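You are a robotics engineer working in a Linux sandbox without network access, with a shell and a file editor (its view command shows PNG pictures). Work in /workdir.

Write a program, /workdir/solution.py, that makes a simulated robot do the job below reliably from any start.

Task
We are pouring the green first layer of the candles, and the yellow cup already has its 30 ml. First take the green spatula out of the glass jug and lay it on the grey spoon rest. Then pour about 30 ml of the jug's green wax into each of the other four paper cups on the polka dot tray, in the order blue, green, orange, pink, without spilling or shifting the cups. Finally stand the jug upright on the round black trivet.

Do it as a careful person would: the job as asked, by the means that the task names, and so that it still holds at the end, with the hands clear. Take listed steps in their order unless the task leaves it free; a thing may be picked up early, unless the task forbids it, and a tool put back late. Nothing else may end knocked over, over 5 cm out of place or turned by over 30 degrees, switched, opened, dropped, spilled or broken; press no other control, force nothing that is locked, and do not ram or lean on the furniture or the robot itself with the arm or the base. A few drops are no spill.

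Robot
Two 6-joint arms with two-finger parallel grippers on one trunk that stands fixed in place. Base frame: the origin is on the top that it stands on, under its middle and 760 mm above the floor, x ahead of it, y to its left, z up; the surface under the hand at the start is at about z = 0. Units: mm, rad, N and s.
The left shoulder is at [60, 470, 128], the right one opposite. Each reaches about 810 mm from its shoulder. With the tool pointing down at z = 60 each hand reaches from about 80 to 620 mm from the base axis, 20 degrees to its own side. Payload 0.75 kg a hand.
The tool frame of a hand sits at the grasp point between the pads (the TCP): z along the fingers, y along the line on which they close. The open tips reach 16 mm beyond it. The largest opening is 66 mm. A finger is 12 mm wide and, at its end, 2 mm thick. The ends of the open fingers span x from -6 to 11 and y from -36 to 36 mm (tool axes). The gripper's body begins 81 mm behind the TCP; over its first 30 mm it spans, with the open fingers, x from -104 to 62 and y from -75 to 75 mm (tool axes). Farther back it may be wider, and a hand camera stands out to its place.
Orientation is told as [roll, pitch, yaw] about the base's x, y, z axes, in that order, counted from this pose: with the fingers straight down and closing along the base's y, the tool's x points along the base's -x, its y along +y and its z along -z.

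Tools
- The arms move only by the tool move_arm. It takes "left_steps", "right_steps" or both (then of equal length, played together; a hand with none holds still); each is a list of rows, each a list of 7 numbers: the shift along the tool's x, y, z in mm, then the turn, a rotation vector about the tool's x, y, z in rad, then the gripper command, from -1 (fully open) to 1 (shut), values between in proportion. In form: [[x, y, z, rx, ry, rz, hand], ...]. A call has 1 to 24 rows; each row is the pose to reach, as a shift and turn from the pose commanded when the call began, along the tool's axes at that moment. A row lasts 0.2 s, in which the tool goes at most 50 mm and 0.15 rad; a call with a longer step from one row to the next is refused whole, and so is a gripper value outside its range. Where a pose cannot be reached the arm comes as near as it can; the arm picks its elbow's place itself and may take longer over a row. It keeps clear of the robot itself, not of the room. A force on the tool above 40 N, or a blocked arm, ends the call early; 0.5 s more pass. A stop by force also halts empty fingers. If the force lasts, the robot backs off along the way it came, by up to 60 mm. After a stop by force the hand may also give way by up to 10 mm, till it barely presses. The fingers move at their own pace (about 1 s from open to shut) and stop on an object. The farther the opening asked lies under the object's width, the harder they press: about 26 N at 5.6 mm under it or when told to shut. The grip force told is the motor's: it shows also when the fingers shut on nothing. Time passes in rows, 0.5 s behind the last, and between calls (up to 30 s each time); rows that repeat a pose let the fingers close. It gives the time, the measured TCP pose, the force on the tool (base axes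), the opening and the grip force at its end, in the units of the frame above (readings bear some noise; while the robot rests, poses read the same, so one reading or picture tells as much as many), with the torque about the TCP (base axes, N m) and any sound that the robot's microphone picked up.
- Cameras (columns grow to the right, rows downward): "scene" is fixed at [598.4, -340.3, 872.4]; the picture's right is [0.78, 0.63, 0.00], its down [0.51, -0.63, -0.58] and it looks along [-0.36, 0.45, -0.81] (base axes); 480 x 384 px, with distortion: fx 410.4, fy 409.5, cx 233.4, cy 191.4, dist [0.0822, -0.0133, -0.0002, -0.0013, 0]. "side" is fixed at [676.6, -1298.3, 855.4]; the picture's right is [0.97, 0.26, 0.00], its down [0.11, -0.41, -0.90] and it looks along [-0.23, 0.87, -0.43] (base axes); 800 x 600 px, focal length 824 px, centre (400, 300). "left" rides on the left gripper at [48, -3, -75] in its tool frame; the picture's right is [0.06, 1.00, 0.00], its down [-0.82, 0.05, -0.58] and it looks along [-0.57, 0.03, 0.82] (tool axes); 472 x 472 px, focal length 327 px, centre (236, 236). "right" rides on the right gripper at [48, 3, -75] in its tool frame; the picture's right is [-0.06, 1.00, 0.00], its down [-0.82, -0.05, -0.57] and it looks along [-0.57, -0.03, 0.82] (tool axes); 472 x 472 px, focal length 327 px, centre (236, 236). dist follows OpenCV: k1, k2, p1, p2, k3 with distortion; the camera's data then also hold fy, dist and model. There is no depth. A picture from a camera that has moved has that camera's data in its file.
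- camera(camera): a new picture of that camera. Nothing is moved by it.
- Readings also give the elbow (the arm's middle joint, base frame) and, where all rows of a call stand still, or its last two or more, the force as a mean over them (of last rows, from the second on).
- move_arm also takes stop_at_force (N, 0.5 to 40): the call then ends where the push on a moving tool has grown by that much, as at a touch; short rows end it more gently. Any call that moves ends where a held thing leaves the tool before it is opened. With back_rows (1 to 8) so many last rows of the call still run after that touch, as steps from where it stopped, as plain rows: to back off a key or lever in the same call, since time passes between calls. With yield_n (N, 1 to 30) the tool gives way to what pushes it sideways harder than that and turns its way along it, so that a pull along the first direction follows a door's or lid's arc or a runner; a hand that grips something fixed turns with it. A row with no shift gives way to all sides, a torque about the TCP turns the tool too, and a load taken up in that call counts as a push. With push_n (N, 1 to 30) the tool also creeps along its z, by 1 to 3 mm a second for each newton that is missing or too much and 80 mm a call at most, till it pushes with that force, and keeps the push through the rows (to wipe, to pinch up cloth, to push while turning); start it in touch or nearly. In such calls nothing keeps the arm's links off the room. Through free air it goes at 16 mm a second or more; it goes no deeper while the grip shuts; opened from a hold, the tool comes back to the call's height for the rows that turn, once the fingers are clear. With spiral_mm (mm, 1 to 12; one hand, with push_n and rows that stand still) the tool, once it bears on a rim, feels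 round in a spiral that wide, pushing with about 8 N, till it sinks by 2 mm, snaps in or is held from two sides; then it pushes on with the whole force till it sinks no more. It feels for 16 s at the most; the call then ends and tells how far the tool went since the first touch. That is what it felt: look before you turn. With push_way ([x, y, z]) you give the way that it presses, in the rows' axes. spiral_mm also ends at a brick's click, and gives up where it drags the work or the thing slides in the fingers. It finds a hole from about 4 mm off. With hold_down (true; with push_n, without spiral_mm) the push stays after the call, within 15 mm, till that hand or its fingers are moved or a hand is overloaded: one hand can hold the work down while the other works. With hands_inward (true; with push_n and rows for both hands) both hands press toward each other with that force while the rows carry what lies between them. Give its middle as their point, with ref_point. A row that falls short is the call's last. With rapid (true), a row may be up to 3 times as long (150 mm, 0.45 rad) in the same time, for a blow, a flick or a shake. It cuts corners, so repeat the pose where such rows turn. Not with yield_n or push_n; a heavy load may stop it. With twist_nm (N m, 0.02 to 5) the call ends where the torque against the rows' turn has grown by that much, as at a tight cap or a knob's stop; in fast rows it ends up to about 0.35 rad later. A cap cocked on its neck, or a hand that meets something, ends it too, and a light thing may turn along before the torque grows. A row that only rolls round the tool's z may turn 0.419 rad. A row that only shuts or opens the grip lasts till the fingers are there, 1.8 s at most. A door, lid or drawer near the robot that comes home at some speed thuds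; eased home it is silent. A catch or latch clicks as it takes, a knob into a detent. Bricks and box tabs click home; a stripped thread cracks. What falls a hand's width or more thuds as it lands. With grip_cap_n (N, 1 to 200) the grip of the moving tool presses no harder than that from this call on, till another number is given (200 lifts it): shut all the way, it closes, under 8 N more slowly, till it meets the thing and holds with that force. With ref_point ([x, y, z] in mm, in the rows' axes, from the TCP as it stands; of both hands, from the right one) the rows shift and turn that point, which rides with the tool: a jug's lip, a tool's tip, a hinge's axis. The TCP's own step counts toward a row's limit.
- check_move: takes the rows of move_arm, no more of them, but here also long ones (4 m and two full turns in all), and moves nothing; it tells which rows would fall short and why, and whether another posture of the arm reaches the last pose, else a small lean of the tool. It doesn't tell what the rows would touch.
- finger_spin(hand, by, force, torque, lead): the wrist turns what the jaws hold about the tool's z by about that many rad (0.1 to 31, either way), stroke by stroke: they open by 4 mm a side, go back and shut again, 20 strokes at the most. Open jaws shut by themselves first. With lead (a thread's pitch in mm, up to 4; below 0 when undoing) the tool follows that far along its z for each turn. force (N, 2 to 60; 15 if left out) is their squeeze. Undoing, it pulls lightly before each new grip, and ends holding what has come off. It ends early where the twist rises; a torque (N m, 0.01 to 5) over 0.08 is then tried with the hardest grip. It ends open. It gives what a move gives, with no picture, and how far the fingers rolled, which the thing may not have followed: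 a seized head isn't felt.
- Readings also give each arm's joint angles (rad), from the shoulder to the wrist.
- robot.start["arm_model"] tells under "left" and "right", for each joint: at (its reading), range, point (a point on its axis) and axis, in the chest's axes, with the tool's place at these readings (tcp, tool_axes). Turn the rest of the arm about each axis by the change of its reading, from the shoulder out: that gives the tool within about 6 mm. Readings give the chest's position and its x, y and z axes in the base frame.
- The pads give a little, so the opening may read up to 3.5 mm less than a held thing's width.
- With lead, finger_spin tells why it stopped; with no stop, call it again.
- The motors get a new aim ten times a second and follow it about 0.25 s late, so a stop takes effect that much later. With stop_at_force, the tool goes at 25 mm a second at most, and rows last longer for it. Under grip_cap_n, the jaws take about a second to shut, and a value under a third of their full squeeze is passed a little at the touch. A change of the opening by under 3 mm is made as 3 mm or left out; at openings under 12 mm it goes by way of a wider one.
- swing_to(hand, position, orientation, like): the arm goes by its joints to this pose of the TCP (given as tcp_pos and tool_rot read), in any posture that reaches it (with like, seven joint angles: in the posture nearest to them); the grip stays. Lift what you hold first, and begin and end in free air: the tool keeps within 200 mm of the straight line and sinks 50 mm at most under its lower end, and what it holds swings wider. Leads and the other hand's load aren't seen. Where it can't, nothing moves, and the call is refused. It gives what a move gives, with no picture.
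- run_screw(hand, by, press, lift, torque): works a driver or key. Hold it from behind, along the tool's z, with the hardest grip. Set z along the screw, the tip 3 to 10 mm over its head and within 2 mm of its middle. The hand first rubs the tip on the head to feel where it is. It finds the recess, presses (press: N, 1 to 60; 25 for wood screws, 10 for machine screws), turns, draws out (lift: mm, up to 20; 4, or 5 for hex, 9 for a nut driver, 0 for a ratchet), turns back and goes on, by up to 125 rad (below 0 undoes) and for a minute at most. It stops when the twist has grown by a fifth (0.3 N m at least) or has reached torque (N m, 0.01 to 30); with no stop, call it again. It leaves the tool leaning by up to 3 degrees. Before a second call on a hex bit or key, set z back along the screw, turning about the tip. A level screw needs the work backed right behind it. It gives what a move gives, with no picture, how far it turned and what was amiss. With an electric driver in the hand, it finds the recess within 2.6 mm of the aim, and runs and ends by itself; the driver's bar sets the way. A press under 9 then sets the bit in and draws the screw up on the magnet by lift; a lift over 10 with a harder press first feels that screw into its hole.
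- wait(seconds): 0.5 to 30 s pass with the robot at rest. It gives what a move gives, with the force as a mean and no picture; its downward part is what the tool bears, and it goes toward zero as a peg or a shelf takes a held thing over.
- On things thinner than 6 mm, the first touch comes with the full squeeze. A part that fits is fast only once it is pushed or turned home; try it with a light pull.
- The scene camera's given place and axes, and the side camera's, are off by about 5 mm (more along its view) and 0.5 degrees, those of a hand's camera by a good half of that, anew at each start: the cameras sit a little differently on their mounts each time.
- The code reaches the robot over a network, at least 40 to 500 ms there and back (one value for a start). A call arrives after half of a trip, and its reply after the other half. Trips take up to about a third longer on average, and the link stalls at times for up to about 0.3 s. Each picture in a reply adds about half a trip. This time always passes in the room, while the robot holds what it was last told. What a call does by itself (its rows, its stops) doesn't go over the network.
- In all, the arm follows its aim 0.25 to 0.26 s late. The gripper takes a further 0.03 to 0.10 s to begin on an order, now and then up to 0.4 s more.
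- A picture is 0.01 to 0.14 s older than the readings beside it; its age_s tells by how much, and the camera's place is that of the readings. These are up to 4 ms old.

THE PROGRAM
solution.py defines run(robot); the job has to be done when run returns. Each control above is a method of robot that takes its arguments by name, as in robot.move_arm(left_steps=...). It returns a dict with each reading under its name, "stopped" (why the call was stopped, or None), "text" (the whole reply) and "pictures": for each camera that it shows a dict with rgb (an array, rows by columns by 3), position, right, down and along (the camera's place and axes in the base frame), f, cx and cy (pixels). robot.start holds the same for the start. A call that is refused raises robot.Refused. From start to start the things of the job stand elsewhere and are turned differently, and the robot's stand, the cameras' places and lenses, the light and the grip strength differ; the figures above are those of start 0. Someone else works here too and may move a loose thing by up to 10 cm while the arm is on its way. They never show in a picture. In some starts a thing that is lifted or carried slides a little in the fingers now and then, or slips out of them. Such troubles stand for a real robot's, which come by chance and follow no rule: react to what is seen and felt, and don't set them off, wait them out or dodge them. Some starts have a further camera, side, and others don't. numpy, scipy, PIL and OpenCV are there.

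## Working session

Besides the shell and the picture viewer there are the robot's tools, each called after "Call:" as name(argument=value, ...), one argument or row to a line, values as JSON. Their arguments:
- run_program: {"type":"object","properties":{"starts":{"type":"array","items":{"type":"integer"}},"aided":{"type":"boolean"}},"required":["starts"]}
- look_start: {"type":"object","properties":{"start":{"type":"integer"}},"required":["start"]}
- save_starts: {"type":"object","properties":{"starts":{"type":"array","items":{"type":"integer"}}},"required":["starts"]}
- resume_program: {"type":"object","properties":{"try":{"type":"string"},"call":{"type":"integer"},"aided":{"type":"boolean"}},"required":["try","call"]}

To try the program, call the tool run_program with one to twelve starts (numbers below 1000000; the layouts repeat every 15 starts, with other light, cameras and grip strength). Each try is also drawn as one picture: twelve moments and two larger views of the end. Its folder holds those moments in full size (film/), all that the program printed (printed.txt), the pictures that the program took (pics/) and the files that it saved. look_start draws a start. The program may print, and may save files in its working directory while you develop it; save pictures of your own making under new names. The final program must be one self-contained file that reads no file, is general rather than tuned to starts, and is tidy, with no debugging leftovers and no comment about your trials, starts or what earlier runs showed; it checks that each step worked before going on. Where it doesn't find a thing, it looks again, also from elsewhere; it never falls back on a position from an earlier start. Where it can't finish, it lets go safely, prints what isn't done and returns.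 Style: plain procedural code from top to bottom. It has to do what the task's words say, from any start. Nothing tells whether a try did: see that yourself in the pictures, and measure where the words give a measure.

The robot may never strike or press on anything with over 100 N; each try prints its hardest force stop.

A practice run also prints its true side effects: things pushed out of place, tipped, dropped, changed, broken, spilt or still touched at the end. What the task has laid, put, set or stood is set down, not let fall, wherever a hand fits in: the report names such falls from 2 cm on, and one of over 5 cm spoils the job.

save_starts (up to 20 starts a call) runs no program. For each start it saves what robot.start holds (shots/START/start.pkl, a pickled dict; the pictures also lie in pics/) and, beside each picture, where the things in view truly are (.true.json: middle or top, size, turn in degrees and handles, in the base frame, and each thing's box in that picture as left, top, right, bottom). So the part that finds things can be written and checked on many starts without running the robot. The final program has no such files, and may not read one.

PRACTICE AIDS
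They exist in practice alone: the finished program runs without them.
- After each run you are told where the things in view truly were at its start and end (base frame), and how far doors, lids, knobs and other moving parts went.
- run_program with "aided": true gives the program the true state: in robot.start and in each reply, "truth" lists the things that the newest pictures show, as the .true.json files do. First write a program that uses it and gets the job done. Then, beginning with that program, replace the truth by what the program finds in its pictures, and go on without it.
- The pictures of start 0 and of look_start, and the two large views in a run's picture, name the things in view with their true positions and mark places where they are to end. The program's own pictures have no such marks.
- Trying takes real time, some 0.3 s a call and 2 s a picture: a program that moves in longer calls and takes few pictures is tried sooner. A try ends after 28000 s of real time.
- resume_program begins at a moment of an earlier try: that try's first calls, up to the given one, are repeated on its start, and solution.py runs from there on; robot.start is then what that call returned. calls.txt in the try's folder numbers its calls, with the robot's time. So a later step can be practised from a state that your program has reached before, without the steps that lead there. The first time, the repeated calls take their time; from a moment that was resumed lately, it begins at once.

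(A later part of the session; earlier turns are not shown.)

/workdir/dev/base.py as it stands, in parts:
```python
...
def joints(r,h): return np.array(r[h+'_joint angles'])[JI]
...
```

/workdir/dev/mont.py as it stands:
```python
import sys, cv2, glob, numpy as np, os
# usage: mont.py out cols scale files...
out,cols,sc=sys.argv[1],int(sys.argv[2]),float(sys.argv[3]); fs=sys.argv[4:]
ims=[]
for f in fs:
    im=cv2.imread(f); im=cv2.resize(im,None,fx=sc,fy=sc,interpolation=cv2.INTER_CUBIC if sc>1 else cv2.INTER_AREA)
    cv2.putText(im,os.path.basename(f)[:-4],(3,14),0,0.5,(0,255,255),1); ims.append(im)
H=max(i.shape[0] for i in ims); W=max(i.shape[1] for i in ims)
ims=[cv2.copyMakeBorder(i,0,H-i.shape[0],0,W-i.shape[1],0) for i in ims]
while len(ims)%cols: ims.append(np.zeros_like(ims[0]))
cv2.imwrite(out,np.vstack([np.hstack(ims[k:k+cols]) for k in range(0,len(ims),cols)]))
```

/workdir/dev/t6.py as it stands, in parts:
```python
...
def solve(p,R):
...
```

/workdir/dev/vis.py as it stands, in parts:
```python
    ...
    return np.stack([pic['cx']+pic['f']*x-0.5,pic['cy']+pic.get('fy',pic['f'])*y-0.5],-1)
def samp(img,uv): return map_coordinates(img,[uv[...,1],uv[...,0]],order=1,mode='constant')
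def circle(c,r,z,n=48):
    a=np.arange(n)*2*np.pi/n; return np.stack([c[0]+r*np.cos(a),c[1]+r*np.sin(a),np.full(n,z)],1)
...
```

View /workdir/view/m1.png

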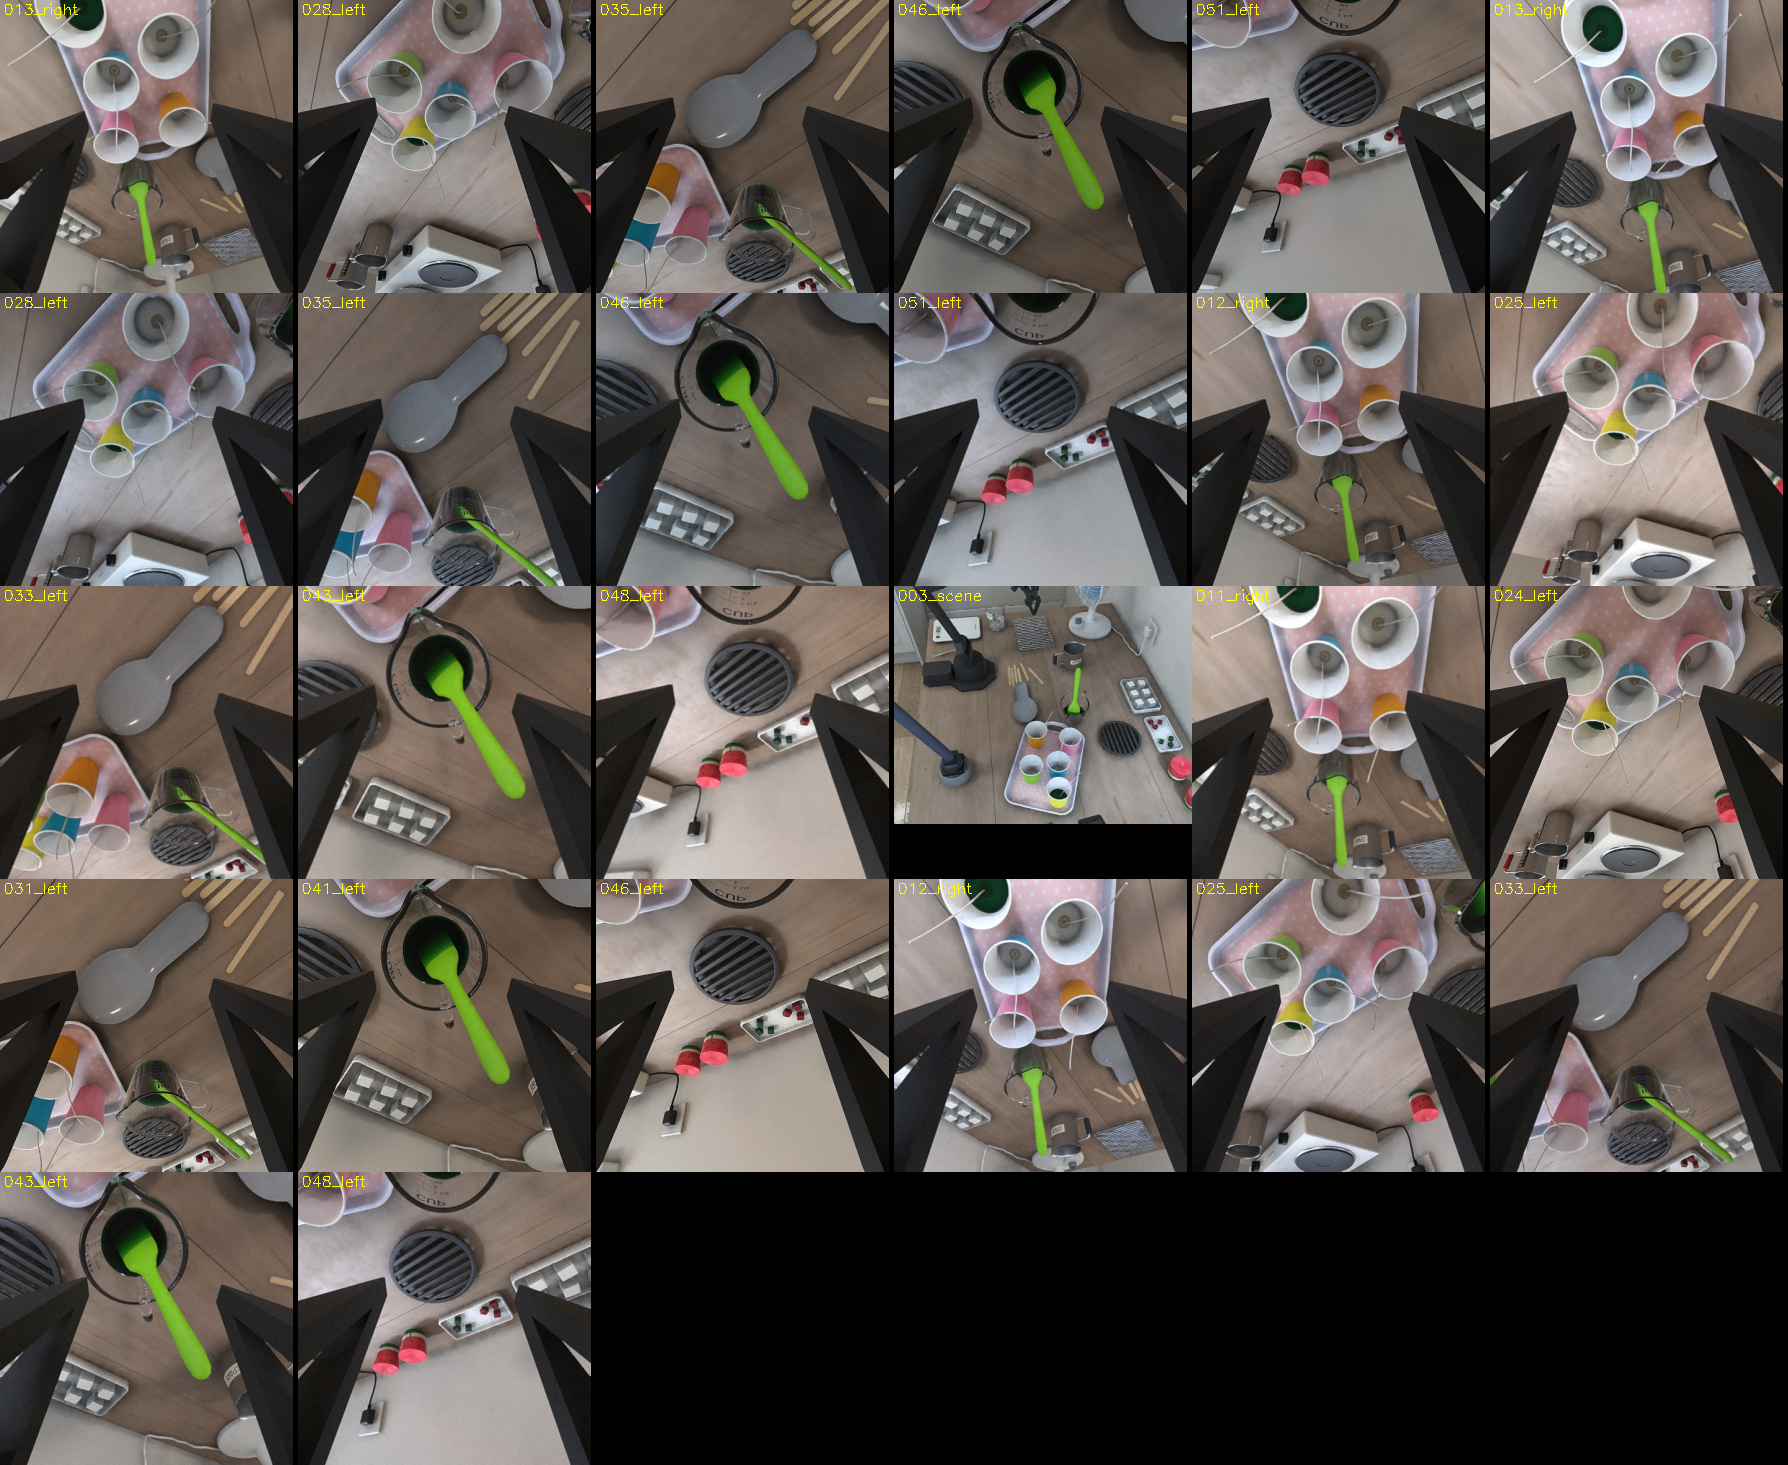

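```bash
cd /workdir; cat > /tmp/a.py <<'E'
import pickle,numpy as np
for s in range(20):
    st=pickle.load(open(f'shots/{s}/start.pkl','rb'))
    print(s,st['chest position'],st['chest axes'][0],st['left_tcp_pos'],st['right_tcp_pos'],list(st['pictures']),[round(st['pictures'][k]['f'],1) for k in st['pictures']],np.round(st['pictures']['scene']['position']))
print({k:(v if k!='rgb' else v.shape) for k,v in st['pictures']['left'].items()})
print({k:(v if k!='rgb' else v.shape) for k,v in st['pictures']['scene'].items()})
print(st['arm_model']['left']['range'])
E
python /tmp/a.py; ls runs/007_start7/pics | tr '\n' ' '; cat dev/e6.py dev/e3.py
```

```text
0 [0.0, -0.1, 128.1] [1.0, -0.0002, 0.0] [283.7, 212.4, 291.5] [278.3, -82.9, 310.5] ['scene', 'right', 'left', 'side'] [410.4, 326.6, 326.6, 824.2] [ 598. -340.  872.]
1 [0.2, -0.2, 127.8] [1.0, 0.0, 0.0] [322.2, 267.7, 291.9] [300.6, -469.8, 327.0] ['scene', 'right', 'left', 'side'] [480.9, 326.6, 326.6, 824.2] [ 801. -707.  664.]
2 [-0.0, 0.1, 128.0] [1.0, -0.0002, 0.0] [296.9, 193.1, 290.7] [282.1, -69.3, 290.0] ['scene', 'right', 'left', 'side'] [465.2, 326.6, 326.6, 785.5] [ 593. -491.  726.]
3 [-0.1, -0.0, 127.9] [1.0, -0.0002, 0.0] [317.2, 272.9, 291.7] [282.7, -66.4, 289.6] ['scene', 'right', 'left', 'side'] [459.2, 326.6, 326.6, 824.2] [ 425. -595.  640.]
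4 [-0.1, -0.0, 128.0] [1.0, -0.0002, 0.0] [289.0, 205.2, 290.9] [284.5, -56.6, 289.7] ['scene', 'right', 'left', 'side'] [367.9, 326.6, 326.6, 778.0] [ 683. -247.  888.]
5 [-0.1, 0.1, 128.0] [1.0, -0.0002, 0.0] [287.8, 207.7, 291.0] [282.5, -66.2, 289.5] ['scene', 'right', 'left', 'side'] [455.6, 326.6, 326.6, 768.1] [ 487. -536.  713.]
6 [0.0, 0.0, 128.0] [1.0, 0.0, 0.0] [301.6, 186.6, 290.9] [300.7, -469.7, 326.2] ['scene', 'right', 'left', 'side'] [518.2, 326.6, 326.6, 824.2] [ 198. -568.  982.]
7 [-0.1, -0.1, 128.1] [1.0, -0.0002, 0.0] [281.1, 215.9, 291.1] [286.7, -43.8, 289.6] ['scene', 'right', 'left', 'side'] [518.2, 326.6, 326.6, 824.2] [ 793. -612. 1037.]
8 [0.0, -0.2, 128.0] [1.0, -0.0002, 0.0] [309.4, 173.6, 290.0] [283.5, -63.2, 289.8] ['scene', 'right', 'left', 'side'] [470.4, 326.6, 326.6, 762.3] [ 593. -480.  739.]
9 [0.2, 0.1, 127.9] [1.0, -0.0002, 0.0] [284.4, 212.0, 330.3] [285.3, -55.7, 289.8] ['scene', 'right', 'left', 'side'] [481.2, 326.6, 326.6, 824.2] [670. 673. 774.]
10 [-0.0, -0.1, 128.1] [1.0, -0.0002, 0.0] [295.9, 194.6, 291.3] [284.3, -58.8, 290.0] ['scene', 'right', 'left', 'side'] [484.8, 326.6, 326.6, 693.1] [692. 481. 898.]
11 [0.1, -0.0, 127.9] [1.0, -0.0002, 0.0] [280.3, 217.2, 290.9] [285.6, -51.6, 289.7] ['scene', 'right', 'left', 'side'] [518.2, 326.6, 326.6, 730.4] [ 632. -583. 1130.]
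12 [0.0, 0.1, 127.9] [1.0, 0.0, 0.0] [283.7, 212.9, 321.1] [300.5, -470.1, 326.8] ['scene', 'right', 'left', 'side'] [481.6, 326.6, 326.6, 824.2] [ -41. -618.  856.]
13 [-0.3, 0.1, 128.1] [1.0, -0.0002, 0.0] [305.5, 179.8, 290.7] [284.5, -58.4, 289.1] ['scene', 'right', 'left', 'side'] [410.2, 326.6, 326.6, 761.5] [ 672. -397.  783.]
14 [0.1, -0.2, 128.2] [1.0, -0.0002, 0.0] [300.4, 188.4, 291.0] [281.7, -68.8, 289.8] ['scene', 'right', 'left', 'side'] [408.7, 326.6, 326.6, 824.2] [ 651. -381.  809.]
15 [-0.0, 0.2, 128.0] [1.0, -0.0002, 0.0] [293.2, 199.0, 291.4] [286.9, -46.1, 289.1] ['scene', 'right', 'left', 'side'] [410.6, 326.6, 326.6, 824.2] [ 601. -343.  869.]
16 [-0.1, 0.3, 127.9] [1.0, -0.0002, 0.0] [288.5, 206.5, 291.9] [278.9, -81.4, 290.1] ['scene', 'right', 'left', 'side'] [458.4, 326.6, 326.6, 768.7] [ 671. -493.  672.]
17 [0.1, 0.0, 127.9] [1.0, 0.0, 0.0] [298.7, 190.9, 290.2] [278.0, -83.3, 289.9] ['scene', 'right', 'left', 'side'] [390.9, 326.6, 326.6, 824.2] [ 615. -290.  895.]
18 [0.0, -0.0, 128.0] [1.0, -0.0002, 0.0] [295.0, 197.0, 291.2] [278.9, -80.5, 289.9] ['scene', 'right', 'left', 'side'] [466.7, 326.6, 326.6, 700.7] [665. 606. 836.]
19 [-0.0, 0.1, 128.0] [1.0, -0.0002, 0.0] [322.2, 267.3, 291.1] [284.0, -59.7, 289.6] ['scene', 'right', 'left', 'side'] [452.5, 326.6, 326.6, 784.2] [-232.  485.  756.]
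{'position': array([275.7, 263.8, 366.9]), 'right': array([-0.0576,  0.9983,  0.0078]), 'down': array([0.8221, 0.043 , 0.5677]), 'along': array([ 0.5664,  0.0392, -0.8232]), 'f': 326.6, 'cx': 236.0, 'cy': 236.0, 'age_s': 0.024, 'rgb': (472, 472, 3)}
{'position': array([-232. ,  484.9,  756. ]), 'right': array([-0.674 , -0.7387,  0.    ]), 'down': array([-0.5019,  0.4579, -0.7338]), 'along': array([ 0.542 , -0.4946, -0.6794]), 'f': 452.5, 'cx': 233.4, 'cy': 191.4, 'fy': 451.5, 'dist': array([ 0.0822, -0.0133, -0.0002, -0.0013,  0.    ]), 'model': 'radial', 'age_s': 0.036, 'rgb': (384, 480, 3)}
[[-3.05433, 3.05433], [-1.81514, 1.22173], [0.0, 0.0], [0.03491, 3.10669], [-3.05433, 3.05433], [-1.8326, 2.19911], [-3.05433, 3.05433]]
060_left.json 060_left.png 061_side.json 061_side.png 063_side.json 063_side.png 064_left.json 064_left.png 069_side.json 069_side.png 070_left.json 070_left.png 078_right.json 078_right.png 082_right.json 082_right.png 083_side.json 083_side.png 085_right.json 085_right.png 088_right.json 088_right.png 090_right.json 090_right.png 092_right.json 092_right.png 095_right.json 095_right.png 097_right.json 097_right.png 099_right.json 099_right.png 102_right.json 102_right.png 104_right.json 104_right.png 106_right.json 106_right.png 109_right.json 109_right.png 111_right.json 111_right.png 113_right.json 113_right.png 116_right.json 116_right.png 118_right.json 118_right.png 120_right.json 120_right.png 122_right.json 122_right.png 125_right.json 125_right.png 126_side.json 126_side.png 127_left.json 127_left.png 129_right.json 129_right.png 130_scene.json 130_scene.png def run(robot):
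    start2(robot,7,'/workdir/runs/004_start7/st.pkl')
    Rj=Rz(-132); O=np.array([448,171,0])+Rj@[19,0,0]
    Rg=toolR(83,66); R=Rj@Rg; G=O+Rj@[-85,0,60]
    mv('left',[400,300,200],toolR(-42,20),grip=width(22))
    swing('left',G-55*R[:,2]+[0,0,60],R,-1)
    mv('left',G-45*R[:,2],R,fix=3)
    P=G+5*R[:,2]
    mv('left',P,R,keep=True,mm=10,fix=3); rep('at'); snap('left'); truth(['jug'],'side')
    grip('left',1); rep('gripped'); truth(['jug'],'side'); snap('left')
    S['hold']=(np.array([-85,0,60.])+Ry(-6)@(5*Rg[:,2]),Ry(-6)@Rg)
    mv('left',P+[0,0,35],mm=5,keep=True); settle('left',3); rep(' up'); truth(['jug'],'side'); snap('left')
    lip,hd,ti,ro=jug_now(); print(lip,hd,ti,ro)
    cup=np.array([333,-59.]); H=-175
    a=[*lip,hd,ti]; b=[lip[0],lip[1],280,hd,5]; c=[*(cup+[15,1]),230,H,40]; d=[*(cup+[15,1]),185,H,50]
    runq('left',qpath('left',jug_path(a,b,14))); runq('left',qpath('left',jug_path(b,c,20)))
    mv('right',[300,-250,300],toolR(50,19)); mv('right',*watch_pose(cup,-125),fix=2); snap('right')
    runq('left',qpath('left',jug_path(c,d,10))); settle('left',3); snap('right'); print(jug_now()); truth(['jug'],'side')
    save_state('st.pkl')
    for ti in(54,57,59,61,62,63,64,65,66):
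        e=d[:4]+[ti]; runq('left',qpath('left',jug_path(d,e,3))); d=e
        print(S['last']['t'],ti,*np.round(np.hstack(jug_now()),1)); snap('right')
        robot.wait(seconds=1.5); snap('right')
    truth(['jug'],'side'); snap('left')
    e=d[:4]+[50]; runq('left',qpath('left',jug_path(d,e,5))); snap('right'); truth(['jug','cup'],'scene')
    dump()
def run(robot):
    start2(robot,7)
    mv('right',[280,-330,300])
    a=np.array([0.159,0.521,0.839]); C=np.array([447,195,94.]); G=C+68*a
    R=toolR(-107,-20)
    mv('left',G-70*R[:,2],R,grip=width(50),fix=2); snap('left')
    mv('left',G,R,keep=True,mm=15,fix=3); rep('at spatula'); snap('left')
    grip('left',1); rep('gripped'); truth(['spatula'])
    mv('left',G+[4,12,112],mm=15); rep('up'); truth(['spatula','jug'],'side'); snap('left')
    robot.wait(seconds=2)
    R2=toolR(-90,37); P2=np.array([260,272+68,32.])
    mv('left',[300,320,270],toolR(-100,10),mm=20)
    mv('left',P2+[0,0,70],R2,mm=20,fix=2); truth(['spatula'],'side'); snap('left')
    for z in(20,10,5,0,-5):
        mv('left',P2+[0,0,z],R2,mm=10,keep=True,fix=1 if z>4 else 0); rep('down %d'%z); truth(['spatula'],'side')
    grip('left',width(40)); truth(['spatula','rest'])
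    mv('left',P2-60*R2[:,2],mm=15)
    mv('left',[330,300,220],toolR(-60,20),grip=-1); snap('left'); truth(['spatula','rest','jug'])
    mv('left',[330,300,220])
    save_state('st.pkl'); dump()
```

```bash
cd /workdir; p=runs/007_start7/pics; python dev/mont.py view/m1.png 4 1 $p/060_left.png $p/070_left.png $p/078_right.png $p/082_right.png $p/085_right.png $p/088_right.png $p/092_right.png $p/102_right.png $p/113_right.png $p/125_right.png $p/127_left.png $p/129_right.png
```

```text
(no output)
```

View /workdir/view/m1.png

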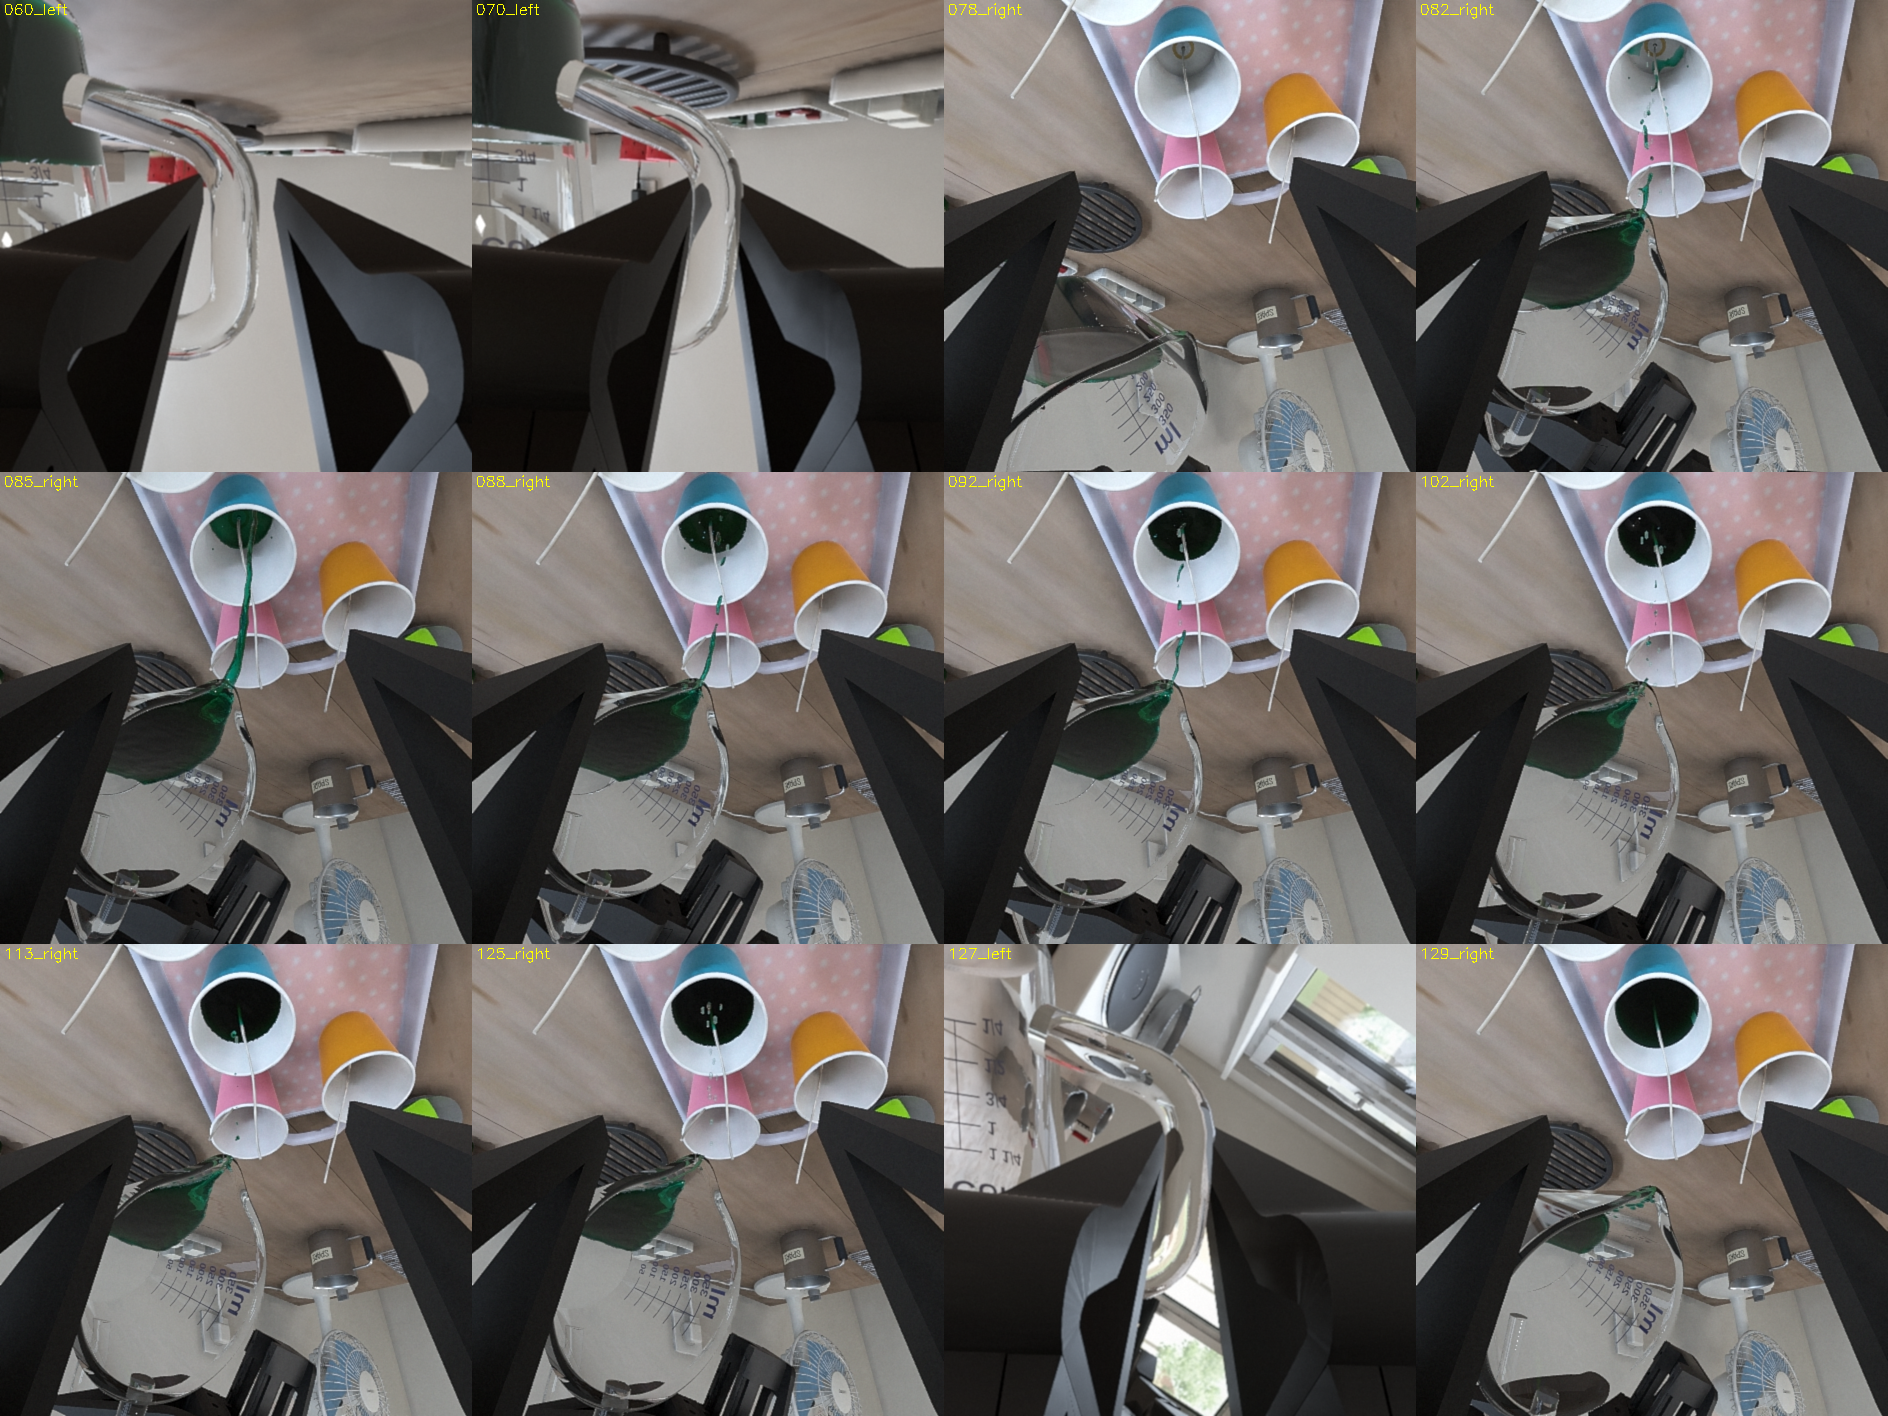

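```bash
mkdir -p /workdir/src; cd /workdir; cat > src/a_head.py <<'E'
"""Spatula onto the spoon rest, 30 ml of wax into each of four cups, jug onto the trivet.

The left hand does the work and the right hand's camera watches it. Lengths are in mm and
angles in degrees, except joint angles and rotation vectors, which are in rad.
"""
import cv2
import numpy as np
from scipy.ndimage import label, map_coordinates
from scipy.optimize import least_squares, minimize
from scipy.spatial.transform import Rotation

HANDS = ("left", "right")
JOINTS = [0, 1, 3, 4, 5, 6]
TOOL_DOWN = np.diag([-1.0, 1.0, -1.0])
UP = np.array([0.0, 0.0, 1.0])
PARK = np.array([0.1, -0.35, 1.6, 0.0, 1.75, 0.1])

ORDER = ("blue", "green", "orange", "pink")
HUES = {"blue": 197, "green": 86, "orange": 32, "pink": 335, "yellow": 56}
CUP_RADIUS, CUP_TOP = 37.7, 84.0

S = {}


class Failed(Exception):
    """A step could not be done."""


E
cat > src/b_kin.py <<'E'
# ---------------------------------------------------------------- geometry and kinematics

def unit(v):
    return v / np.maximum(np.linalg.norm(v, axis=-1, keepdims=True), 1e-9)


def rot(vector):
    return cv2.Rodrigues(np.array(vector, float))[0]


def rotvec(R):
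    return Rotation.from_matrix(R).as_rotvec()


def rot_z(degrees):
    return rot([0, 0, np.radians(degrees)])


def rot_y(degrees):
    return rot([0, np.radians(degrees), 0])


def squared(axes):
    u, _, vt = np.linalg.svd(np.array(axes, float).T)
    return u @ vt


def bearing(v):
    return np.degrees(np.arctan2(v[1], v[0]))


def tool_axes(heading, lean):
    """Fingers lean from straight down toward heading; the camera trails behind them."""
    return rot_z(heading) @ rot_y(-lean) @ TOOL_DOWN


def read_pose(reply, hand):
    turn = Rotation.from_euler("xyz", reply[hand + "_tool_rot"]).as_matrix()
    return np.array(reply[hand + "_tcp_pos"], float), turn @ TOOL_DOWN


def chain(hand, q):
    """Tool position and axes, and each joint's point and axis, at the joint angles q."""
    arm = S["arm"][hand]
    R, t, points, axes = np.eye(3), np.zeros(3), [], []
    for point, axis, angle in zip(arm["point"], arm["axis"], q - arm["at"]):
        points.append(R @ point + t)
        axes.append(R @ axis)
        R = R @ rot(axis * angle)
        t = points[-1] - R @ point
    return R @ arm["tcp"] + t, R @ arm["axes"], np.array(points), np.array(axes)


def fk(hand, q):
    return chain(hand, q)[:2]


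def ik(hand, p, R, seed):
    q = np.array(seed, float)
    for _ in range(30):
        p_now, R_now, points, axes = chain(hand, q)
        error = np.r_[(p - p_now) / 200, cv2.Rodrigues(R @ R_now.T)[0].ravel()]
        if np.abs(error).max() < 1e-4:
            return q
        J = np.vstack([np.cross(axes, p_now - points).T / 200, axes.T])
        step = J.T @ np.linalg.solve(J @ J.T + 1e-4 * np.eye(6), error)
        q += step * min(1, 0.4 / np.abs(step).max())
    return None


def read_joints(hand, pose=None):
    seed = np.array(S["reply"][hand + "_joint angles"])[JOINTS]
    q = ik(hand, *(pose or read_pose(S["reply"], hand)), seed)
    return seed if q is None else q


def begin(robot):
    start = robot.start
    chest, frame = np.array(start["chest position"], float), squared(start["chest axes"])
    S.clear()
    S.update(robot=robot, reply=start, arm={}, mount={}, told={}, aim={}, trim={}, jaws={})
    S["error"] = {name: np.zeros(12) for name in start["pictures"]}
    for hand in HANDS:
        model, picture = start["arm_model"][hand], start["pictures"][hand]
        S["arm"][hand] = dict(
            at=np.array(model["at"])[JOINTS], range=np.array(model["range"])[JOINTS],
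            point=np.array(model["point"])[JOINTS] @ frame.T + chest,
            axis=unit(np.array(model["axis"])[JOINTS]) @ frame.T,
            tcp=frame @ model["tcp"] + chest, axes=frame @ squared(model["tool_axes"]))
        p, R = S["told"][hand] = read_pose(start, hand)
        axes = squared([picture["right"], picture["down"], picture["along"]])
        S["mount"][hand] = R.T @ (picture["position"] - p), R.T @ axes
        S["aim"][hand], S["trim"][hand], S["jaws"][hand] = read_joints(hand), np.zeros(6), -1.0


E
cat > src/d_vis.py <<'E'
# ---------------------------------------------------------------- pictures

def make_view(name, picture):
    rgb = picture["rgb"].astype(np.float32)
    soft = cv2.GaussianBlur(rgb, (0, 0), 0.6)
    view = dict(picture, name=name, rgb=soft, hsv=cv2.cvtColor(soft / 255, cv2.COLOR_RGB2HSV),
                white=soft.min(2), light=60 * np.log(soft.mean(2) + 20),
                grey=600 * cv2.GaussianBlur((soft[..., 2] - soft[..., 0]) / (soft.sum(2) + 30), (0, 0), 0.8),
                clear=np.ones(rgb.shape[:2], np.float32))
    c = np.array(picture["position"], float)
    R = squared([picture["right"], picture["down"], picture["along"]])
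    view["told"] = c, R
    if name in HANDS:
        tool = R @ S["mount"][name][1].T
        view["q"] = read_joints(name, (c - tool @ S["mount"][name][0], tool))
        view["clear"] = 1 - finger_mask(view)
    return view


def finger_mask(view):
    """The open fingers: dark, and reaching in from the picture's lower corners."""
    rows, cols = view["white"].shape
    zone = np.zeros((rows, cols), np.uint8)
    for corner in ([(0, 0.38), (0.30, 0.28), (0.39, 0.38), (0.22, 1), (0, 1)],
                   [(1, 0.38), (0.72, 0.28), (0.62, 0.38), (0.78, 1), (1, 1)]):
        cv2.fillPoly(zone, [np.int32(np.array(corner) * [cols, rows])], 1)
    dark = cv2.morphologyEx(zone & (view["rgb"].max(2) < 62), cv2.MORPH_OPEN, np.ones((5, 5), np.uint8))
    return cv2.dilate(dark, np.ones((9, 9), np.uint8)).astype(np.float32)


def snap(name):
    return make_view(name, S["robot"].camera(camera=name)["pictures"][name])


def camera_pose(view, error=None):
    """A camera's error is its mount's shift and turn, then the offsets of its arm's joints."""
    name = view["name"]
    error = S["error"][name] if error is None else error
    c, R = view["told"]
    if name in HANDS:
        p, tool = fk(name, view["q"] + error[6:])
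        c, R = p + tool @ S["mount"][name][0], tool @ S["mount"][name][1]
    return c + R @ error[:3], R @ rot(error[3:6])


def project(view, points, pose=None):
    c, R = pose or camera_pose(view)
    local = (np.asarray(points, float) - c) @ R
    depth = np.maximum(local[..., 2], 1)
    x, y = local[..., 0] / depth, local[..., 1] / depth
    if view.get("dist") is not None:
        k1, k2, p1, p2, k3 = view["dist"]
        r2 = np.minimum(x * x + y * y, 1.5)
        gain = 1 + k1 * r2 + k2 * r2 ** 2 + k3 * r2 ** 3
        x, y = (x * gain + 2 * p1 * x * y + p2 * (r2 + 2 * x * x),
                y * gain + p1 * (r2 + 2 * y * y) + 2 * p2 * x * y)
    return np.stack([view["cx"] - 0.5 + view["f"] * x, view["cy"] - 0.5 + view.get("fy", view["f"]) * y], -1)


def on_plane(view, pixel_point, z, old_pose):
    c, R = camera_pose(view)
    ray = R @ old_pose[1].T @ (pixel_point - old_pose[0])
    return c + ray * (z - c[2]) / ray[2]


def sample(image, uv):
    return map_coordinates(image, [uv[..., 1], uv[..., 0]], order=1, mode="constant")


def colour_at(view, uv):
    """Hue, saturation and value at the pixels, all 0 outside the picture."""
    return [map_coordinates(view["hsv"][..., k], [uv[..., 1], uv[..., 0]], order=0) for k in range(3)]


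def hue_gap(a, b):
    return np.abs((a - b + 180) % 360 - 180)


# ---------------------------------------------------------------- outlines
# An outline is a row of points, each with the way in which the picture gets brighter across it.

def ring(radius, z, sign=-1, count=60):
    angle = np.arange(count) * 2 * np.pi / count
    out = np.c_[np.cos(angle), np.sin(angle), np.zeros(count)]
    return np.hstack([radius * out + z * UP, sign * out])


def placed(outline, where):
    R = rot_z(where[2]) if len(where) > 2 else np.eye(3)
    return np.hstack([outline[:, :3] @ R.T + [where[0], where[1], 0], outline[:, 3:] @ R.T])


def search(views, channel, outline, centre, half, yaws=(0,), scales=(1,), step=2.0, apart=50, count=1):
    """The places (x, y, yaw, score) near centre where the outline fits best, seen from above."""
    reach = int(np.hypot(*outline[:, :2].T).max() * max(scales) / step) + 2
    ticks = np.arange(-int(half / step) - reach, int(half / step) + reach + 1) * step
    x, y = np.meshgrid(centre[0] + ticks, centre[1] + ticks)
    grid = np.dstack([x, y, np.full(x.shape, outline[:, 2].mean())])
    field, seen = np.zeros(x.shape + (2,), np.float32), np.zeros(x.shape, np.float32)
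    for view in views:
        uv = project(view, grid)
        flat = cv2.GaussianBlur(sample(view[channel], uv), (0, 0), 0.7)
        clear = cv2.erode(np.float32(sample(view["clear"], uv) > 0.9), np.ones((5, 5)))
        slope = np.dstack(np.gradient(flat)[::-1])
        field += clear[..., None] * slope / (np.linalg.norm(slope, axis=2, keepdims=True) + 2)
        seen += clear
    field /= np.maximum(seen, 1)[..., None]
    best = best_yaw = None
    for yaw in yaws:
        for scale in scales:
            shape = placed(outline, (0, 0, yaw))
            cells = np.rint(shape[:, :2] * scale / step).astype(int) + reach
            kernel = np.zeros((2 * reach + 1, 2 * reach + 1, 2), np.float32)
            np.add.at(kernel, (cells[:, 1], cells[:, 0]), shape[:, 3:5] / len(shape))
            score = cv2.matchTemplate(field, kernel, cv2.TM_CCORR)
            if best is None:
                best, best_yaw = score, np.full(score.shape, float(yaw))
            best_yaw[score > best] = yaw
            best = np.maximum(best, score)
    found = []
    for _ in range(count):
        row, col = np.unravel_index(best.argmax(), best.shape)
        found.append(np.array([x[0, col + reach], y[row + reach, 0], best_yaw[row, col], best[row, col]]))
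        cv2.circle(best, (int(col), int(row)), int(apart / step), -1, -1)
    return found


def edges(view, channel, outline, width, least=8):
    """For each point of the outline: the nearest edge's pixel, its normal, and whether there is one."""
    pose = camera_pose(view)
    uv = project(view, outline[:, :3], pose)
    along = project(view, outline[:, :3] + np.cross(UP, outline[:, 3:]), pose) - uv
    across = project(view, outline[:, :3] + outline[:, 3:], pose) - uv
    normal = unit(along[:, ::-1] * [1, -1])
    normal *= np.sign((normal * across).sum(1))[:, None]
    shifts = np.arange(-width, width + 0.01, 0.1)
    line = uv[:, None] + shifts[:, None] * normal[:, None]
    rise = sample(view[channel], line + 0.7 * normal[:, None]) - sample(view[channel], line - 0.7 * normal[:, None])
    top = (rise * (1 - 0.3 * (shifts / width) ** 2)).argmax(1)
    clear = sample(view["clear"], line).min(1) > 0.9
    good = clear & (rise.max(1) > least) & (top > 0) & (top < len(shifts) - 1)
    return uv + shifts[top][:, None] * normal, normal, good


def misfit(view, points, found, pose):
    uv, normal, good = found
    return ((project(view, points[good], pose) - uv[good]) * normal[good]).sum(1)


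# ---------------------------------------------------------------- cups and calibration

CUP_RIM = ring(CUP_RADIUS, CUP_TOP)


def cup_colour(view, where):
    c = camera_pose(view)[0]
    wall = np.vstack([placed(ring(35 - 0.1 * depth, CUP_TOP - depth, 1), where) for depth in (8, 13, 18, 24)])
    facing = (unit(c - wall[:, :3]) * (wall[:, 3:] - 0.1 * UP)).sum(1) > 0.15
    if facing.sum() < 20:
        return None
    hue, saturation, value = colour_at(view, project(view, wall[facing, :3]))
    share = {name: np.mean((hue_gap(hue, h) < 14) & (saturation > 0.3) & (value > 0.25)) for name, h in HUES.items()}
    name = max(share, key=share.get)
    return name if share[name] > 0.4 else None


def spot_cups(view, centre, half):
    cups = {}
    for place in search([view], "white", CUP_RIM, centre, half, scales=(0.94, 1, 1.06), count=8):
        name = cup_colour(view, place) if place[3] > 0.3 else None
        if name:
            cups.setdefault(name, place[:2])
    return cups


E
cat > dev/off.py <<'E'
# offline helpers
import sys,pickle,json,glob,time
for f in sorted(glob.glob('/workdir/src/[a-y]_*.py')): exec(compile(open(f).read(),f,'exec'))
np.set_printoptions(linewidth=200,suppress=True,precision=1)
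class Fake: pass
def load_survey(s,run='008'):
    r=Fake(); r.start=pickle.load(open(f'/workdir/shots/{s}/start.pkl','rb')); begin(r); V=[]
    for tag,rep,c in pickle.load(open(f'/workdir/runs/{run}_start{s}/log.pkl','rb')):
        if tag=='move': S['reply']=rep; continue
        n=list(rep['pictures'])[0]; V.append(make_view(n,rep['pictures'][n]))
    return V
def truth(s):
    return json.load(open(f'/workdir/shots/{s}/pics/000_scene.true.json'))['things']
def true_cups(s):
    c=[np.array(x['centre'][:2]) for x in truth(s) if x['name']=='wicked paper cup']
    ref={'blue':(333,-59),'pink':(391,28),'yellow':(317,-149),'green':(227,-65),'orange':(280,60)}
    return {k:min(c,key=lambda p:np.linalg.norm(p-v)) for k,v in ref.items()}
def big(v,s=1): return cv2.resize(np.uint8(v['rgb'][:,:,::-1]),None,fx=s,fy=s,interpolation=cv2.INTER_CUBIC)
def draw(im,uv,col,s=1):
    for u,v in uv.reshape(-1,2):
        if abs(u)<5000 and abs(v)<5000: cv2.circle(im,(int(round((u+.5)*s-.5)),int(round((v+.5)*s-.5))),0 if s<2 else 1,col,-1)
def tile(ims,cols):
    ims=list(ims); H=max(i.shape[0] for i in ims); W=max(i.shape[1] for i in ims)
    ims=[cv2.copyMakeBorder(i,0,H-i.shape[0],0,W-i.shape[1],0) for i in ims]
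    while len(ims)%cols: ims.append(np.zeros_like(ims[0]))
    return np.vstack([np.hstack(ims[k:k+cols]) for k in range(0,len(ims),cols)])
E
cat > dev/u1.py <<'E'
exec(open('/workdir/dev/off.py').read())
for s in(1,2,4,5,6,9):
    V=load_survey(s); T=true_cups(s); t=time.time(); print('start',s)
    for v in V[:12]:
        c=spot_cups(v,(310,-30),400 if v['name'] not in HANDS else 230)
        print('  ',v['name'],' '.join(f"{k[0]}{np.round(c[k]-T[k]).astype(int).tolist()}" for k in sorted(c)))
    print(time.time()-t)
E
python dev/u1.py
```

```text
start 1
   scene b[3, 3] g[4, 2] o[3, 2] p[3, 2] y[-17, -89]
   side b[-3, -5] g[-4, -6] o[-5, -8] p[-5, -8] y[-19, -95]
   right b[-3, -13] o[3, -14] p[-1, -18] y[-23, -99]
   right b[-5, -17] g[0, -12] o[3, -22] p[-7, -28] y[-25, -103]
   right o[7, -14] p[-1, -18]
   right b[-1, -9] g[2, -4] o[7, -12] p[-1, -20]
   right g[0, -4] o[5, -8] p[1, -16]
   left b[-1, 1] g[2, 4] y[-19, -85]
   left b[-3, 3] p[-1, -2] y[-21, -83]
   left b[-1, 1] g[0, 2] p[-1, -4] y[-19, -87]
   left b[-3, 1] g[-2, 4] o[1, 0] p[-1, -4] y[-23, -85]
   left b[-3, 1] o[1, -2] p[-1, -4]
0.5364718437194824
start 2
   scene b[-1, -1] g[0, -2] o[-1, -3] p[-3, -4] y[-1, -1]
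   side b[5, 7] g[4, 4] o[3, 7] p[5, 6] y[3, 5]
   right b[19, -9] o[17, -13] p[19, -12] y[19, -9]
   right b[13, -7] g[14, -10] o[11, -19] p[9, -10] y[15, -5]
   right o[13, -19] p[9, -16]
   right b[3, -13] g[10, -16] o[7, -31] p[-1, -24]
   right g[12, -14] o[15, -25] p[5, -24]
   left b[3, 15] g[8, 16] y[5, 21]
   left b[1, 15] p[3, 6] y[-1, 25]
   left b[5, 9] g[6, 10] p[5, 6] y[3, 15]
   left b[5, 5] g[6, 10] o[9, 5] p[9, 0] y[1, 13]
   left b[7, 5] o[11, 5] p[13, 4] y[5, 9]
0.5226480960845947
start 4
   scene b[3, -1] g[4, -2] o[4, -1] p[3, -4] y[3, -1]
   side b[-3, 5] g[-2, 2] o[-4, 5] p[-3, 2] y[-3, 3]
   right b[-7, 25] o[-4, 27] p[-3, 26] y[-9, 27]
   right b[-1, 33] g[-6, 32] y[-5, 27]
   right o[-6, 31] p[-1, 28]
   right b[-3, 25] g[-2, 24]
   right g[-4, 24] o[-8, 29] p[-3, 28]
   left b[7, -13] g[8, -14] y[9, -17]
   left b[5, -13] p[5, -10] y[7, -17]
   left y[11, -15]
   left b[13, -21] g[8, -20] o[6, -13] p[13, -16] y[15, -29]
   left b[9, -9] p[9, -6]
0.5260782241821289
start 5
   scene b[3, -1] g[2, -2] o[3, 2] p[5, 0] y[3, -1]
   side b[9, -9] g[10, -8] o[9, -8] p[9, -8] y[9, -11]
   right b[-9, -9] o[-11, -14] p[-15, -14] y[-7, -7]
   right b[-9, -15] g[-6, -16] o[-9, -22] p[-15, -22] y[-7, -11]
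   right o[-7, -12] p[-9, -10]
   right b[-3, -5] g[0, -6] o[-3, -8] p[-7, -10]
   right g[-2, -6] o[-5, -6] p[-5, -6]
   left b[15, 17] g[18, 8] y[23, 21]
   left b[11, 19] y[17, 27]
   left b[13, 17] g[14, 10] y[21, 19]
   left b[11, 21] g[14, 14] o[5, 14] y[17, 23]
   left b[11, 15] o[1, 12] y[21, 17]
0.5222604274749756
start 6
   scene b[11, 7] g[10, 6] o[9, 6] y[-7, -87]
   side b[3, -3] g[2, -2] o[3, -4] p[3, -4] y[-13, -93]
   right b[-13, -13] o[-1, -12] p[-11, -20] y[-35, -101]
   right b[-13, -19] g[-6, -10] o[1, -16] p[-13, -30] y[-35, -105]
   right o[1, -4] p[-5, -14]
   right b[-5, -3] g[-8, 6] o[3, 8] p[-1, -10]
   right g[-12, 6] o[-3, 8] p[-3, -6]
   left b[-5, 11] g[-4, 12] y[-23, -77]
   left b[-5, 9] y[-23, -79]
   left b[-7, 9] y[-25, -81]
   left b[-9, 11] g[-4, 10] o[-3, 8] y[-27, -75]
   left b[-7, 5] o[-1, 6]
0.5249238014221191
start 9
   scene b[-1, -9] g[0, -14] o[2, -12]
   side b[-1, 7] g[0, 8] o[0, 10] p[1, 8] y[-1, 5]
   right b[9, -3] o[14, -2] p[15, -6] y[1, -3]
   right b[9, -1] g[8, 2] o[14, 0] p[15, -2] y[5, -1]
   right b[9, -3] o[16, -4] p[13, -8]
   right b[5, -3] g[8, 0] o[14, -10] p[5, -12]
   right g[12, 2] o[18, -4] p[13, -8]
   left b[-11, -13] g[-14, -8] y[-19, -17]
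   left b[-7, -13] y[-11, -21]
   left b[-9, -7] p[-5, -12] y[-15, -9]
   left b[-11, -3] g[-10, -2] o[-6, -2] p[-11, -6] y[-13, -3]
   left b[-11, -1] p[-9, -8]
0.5188329219818115
```

```bash
cd /workdir; python - <<'E'
import json
for s in (1,6,2):
  for t in json.load(open(f'/workdir/shots/{s}/pics/000_scene.true.json'))['things']:
    if 'cup' in t['name'] or 'jug' in t['name'] or 'tray' in t['name']: print(s,{k:v for k,v in t.items() if k!='box'})
E
```

```text
1 {'name': 'glass measuring jug', 'centre': [448.0, 171.0, 49.0], 'size': [145.0, 104.0, 99.0], 'yaw': -132.0, 'tilt': 0, 'foot_top_z': [0.0, 99.0]}
1 {'name': 'wicked paper cup', 'centre': [333.0, -59.0, 44.0], 'size': [72.0, 72.0, 81.0], 'yaw': 35.0, 'tilt': 0, 'foot_top_z': [4.0, 85.0]}
1 {'name': 'wicked paper cup', 'centre': [246.0, -58.0, 44.0], 'size': [72.0, 72.0, 81.0], 'yaw': -50.0, 'tilt': 0, 'foot_top_z': [4.0, 85.0]}
1 {'name': 'wicked paper cup', 'centre': [285.0, 60.0, 44.0], 'size': [72.0, 72.0, 81.0], 'yaw': 8.0, 'tilt': 0, 'foot_top_z': [4.0, 85.0]}
1 {'name': 'wicked paper cup', 'centre': [391.0, 28.0, 44.0], 'size': [72.0, 72.0, 81.0], 'yaw': 20.0, 'tilt': 0, 'foot_top_z': [4.0, 85.0]}
6 {'name': 'glass measuring jug', 'centre': [448.0, 171.0, 49.0], 'size': [145.0, 104.0, 99.0], 'yaw': -132.0, 'tilt': 0, 'foot_top_z': [0.0, 99.0]}
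6 {'name': 'wicked paper cup', 'centre': [333.0, -59.0, 44.0], 'size': [72.0, 72.0, 81.0], 'yaw': 35.0, 'tilt': 0, 'foot_top_z': [4.0, 85.0]}
6 {'name': 'wicked paper cup', 'centre': [246.0, -58.0, 44.0], 'size': [72.0, 72.0, 81.0], 'yaw': -50.0, 'tilt': 0, 'foot_top_z': [4.0, 85.0]}
6 {'name': 'wicked paper cup', 'centre': [283.0, 74.0, 44.0], 'size': [72.0, 72.0, 81.0], 'yaw': 84.0, 'tilt': 0, 'foot_top_z': [4.0, 85.0]}
6 {'name': 'wicked paper cup', 'centre': [391.0, 28.0, 44.0], 'size': [72.0, 72.0, 81.0], 'yaw': 20.0, 'tilt': 0, 'foot_top_z': [4.0, 85.0]}
6 {'name': 'polka dot tray', 'centre': [303.0, -29.0, 20.0], 'size': [336.0, 221.0, 40.0], 'yaw': -112.0, 'tilt': 0, 'foot_top_z': [0.0, 41.0]}
2 {'name': 'glass measuring jug', 'centre': [448.0, 171.0, 49.0], 'size': [145.0, 104.0, 99.0], 'yaw': -132.0, 'tilt': 0, 'foot_top_z': [0.0, 99.0]}
2 {'name': 'wicked paper cup', 'centre': [333.0, -59.0, 44.0], 'size': [72.0, 72.0, 81.0], 'yaw': 35.0, 'tilt': 0, 'foot_top_z': [4.0, 85.0]}
2 {'name': 'wicked paper cup', 'centre': [246.0, -58.0, 44.0], 'size': [72.0, 72.0, 81.0], 'yaw': -50.0, 'tilt': 0, 'foot_top_z': [4.0, 85.0]}
2 {'name': 'wicked paper cup', 'centre': [283.0, 57.0, 44.0], 'size': [72.0, 72.0, 81.0], 'yaw': -120.0, 'tilt': 0, 'foot_top_z': [4.0, 85.0]}
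2 {'name': 'wicked paper cup', 'centre': [391.0, 28.0, 44.0], 'size': [72.0, 72.0, 81.0], 'yaw': 20.0, 'tilt': 0, 'foot_top_z': [4.0, 85.0]}
2 {'name': 'wicked paper cup', 'centre': [317.0, -149.0, 44.0], 'size': [72.0, 72.0, 81.0], 'yaw': -65.0, 'tilt': 0, 'foot_top_z': [4.0, 85.0]}
2 {'name': 'polka dot tray', 'centre': [303.0, -29.0, 20.0], 'size': [336.0, 221.0, 40.0], 'yaw': -112.0, 'tilt': 0, 'foot_top_z': [0.0, 41.0]}
```

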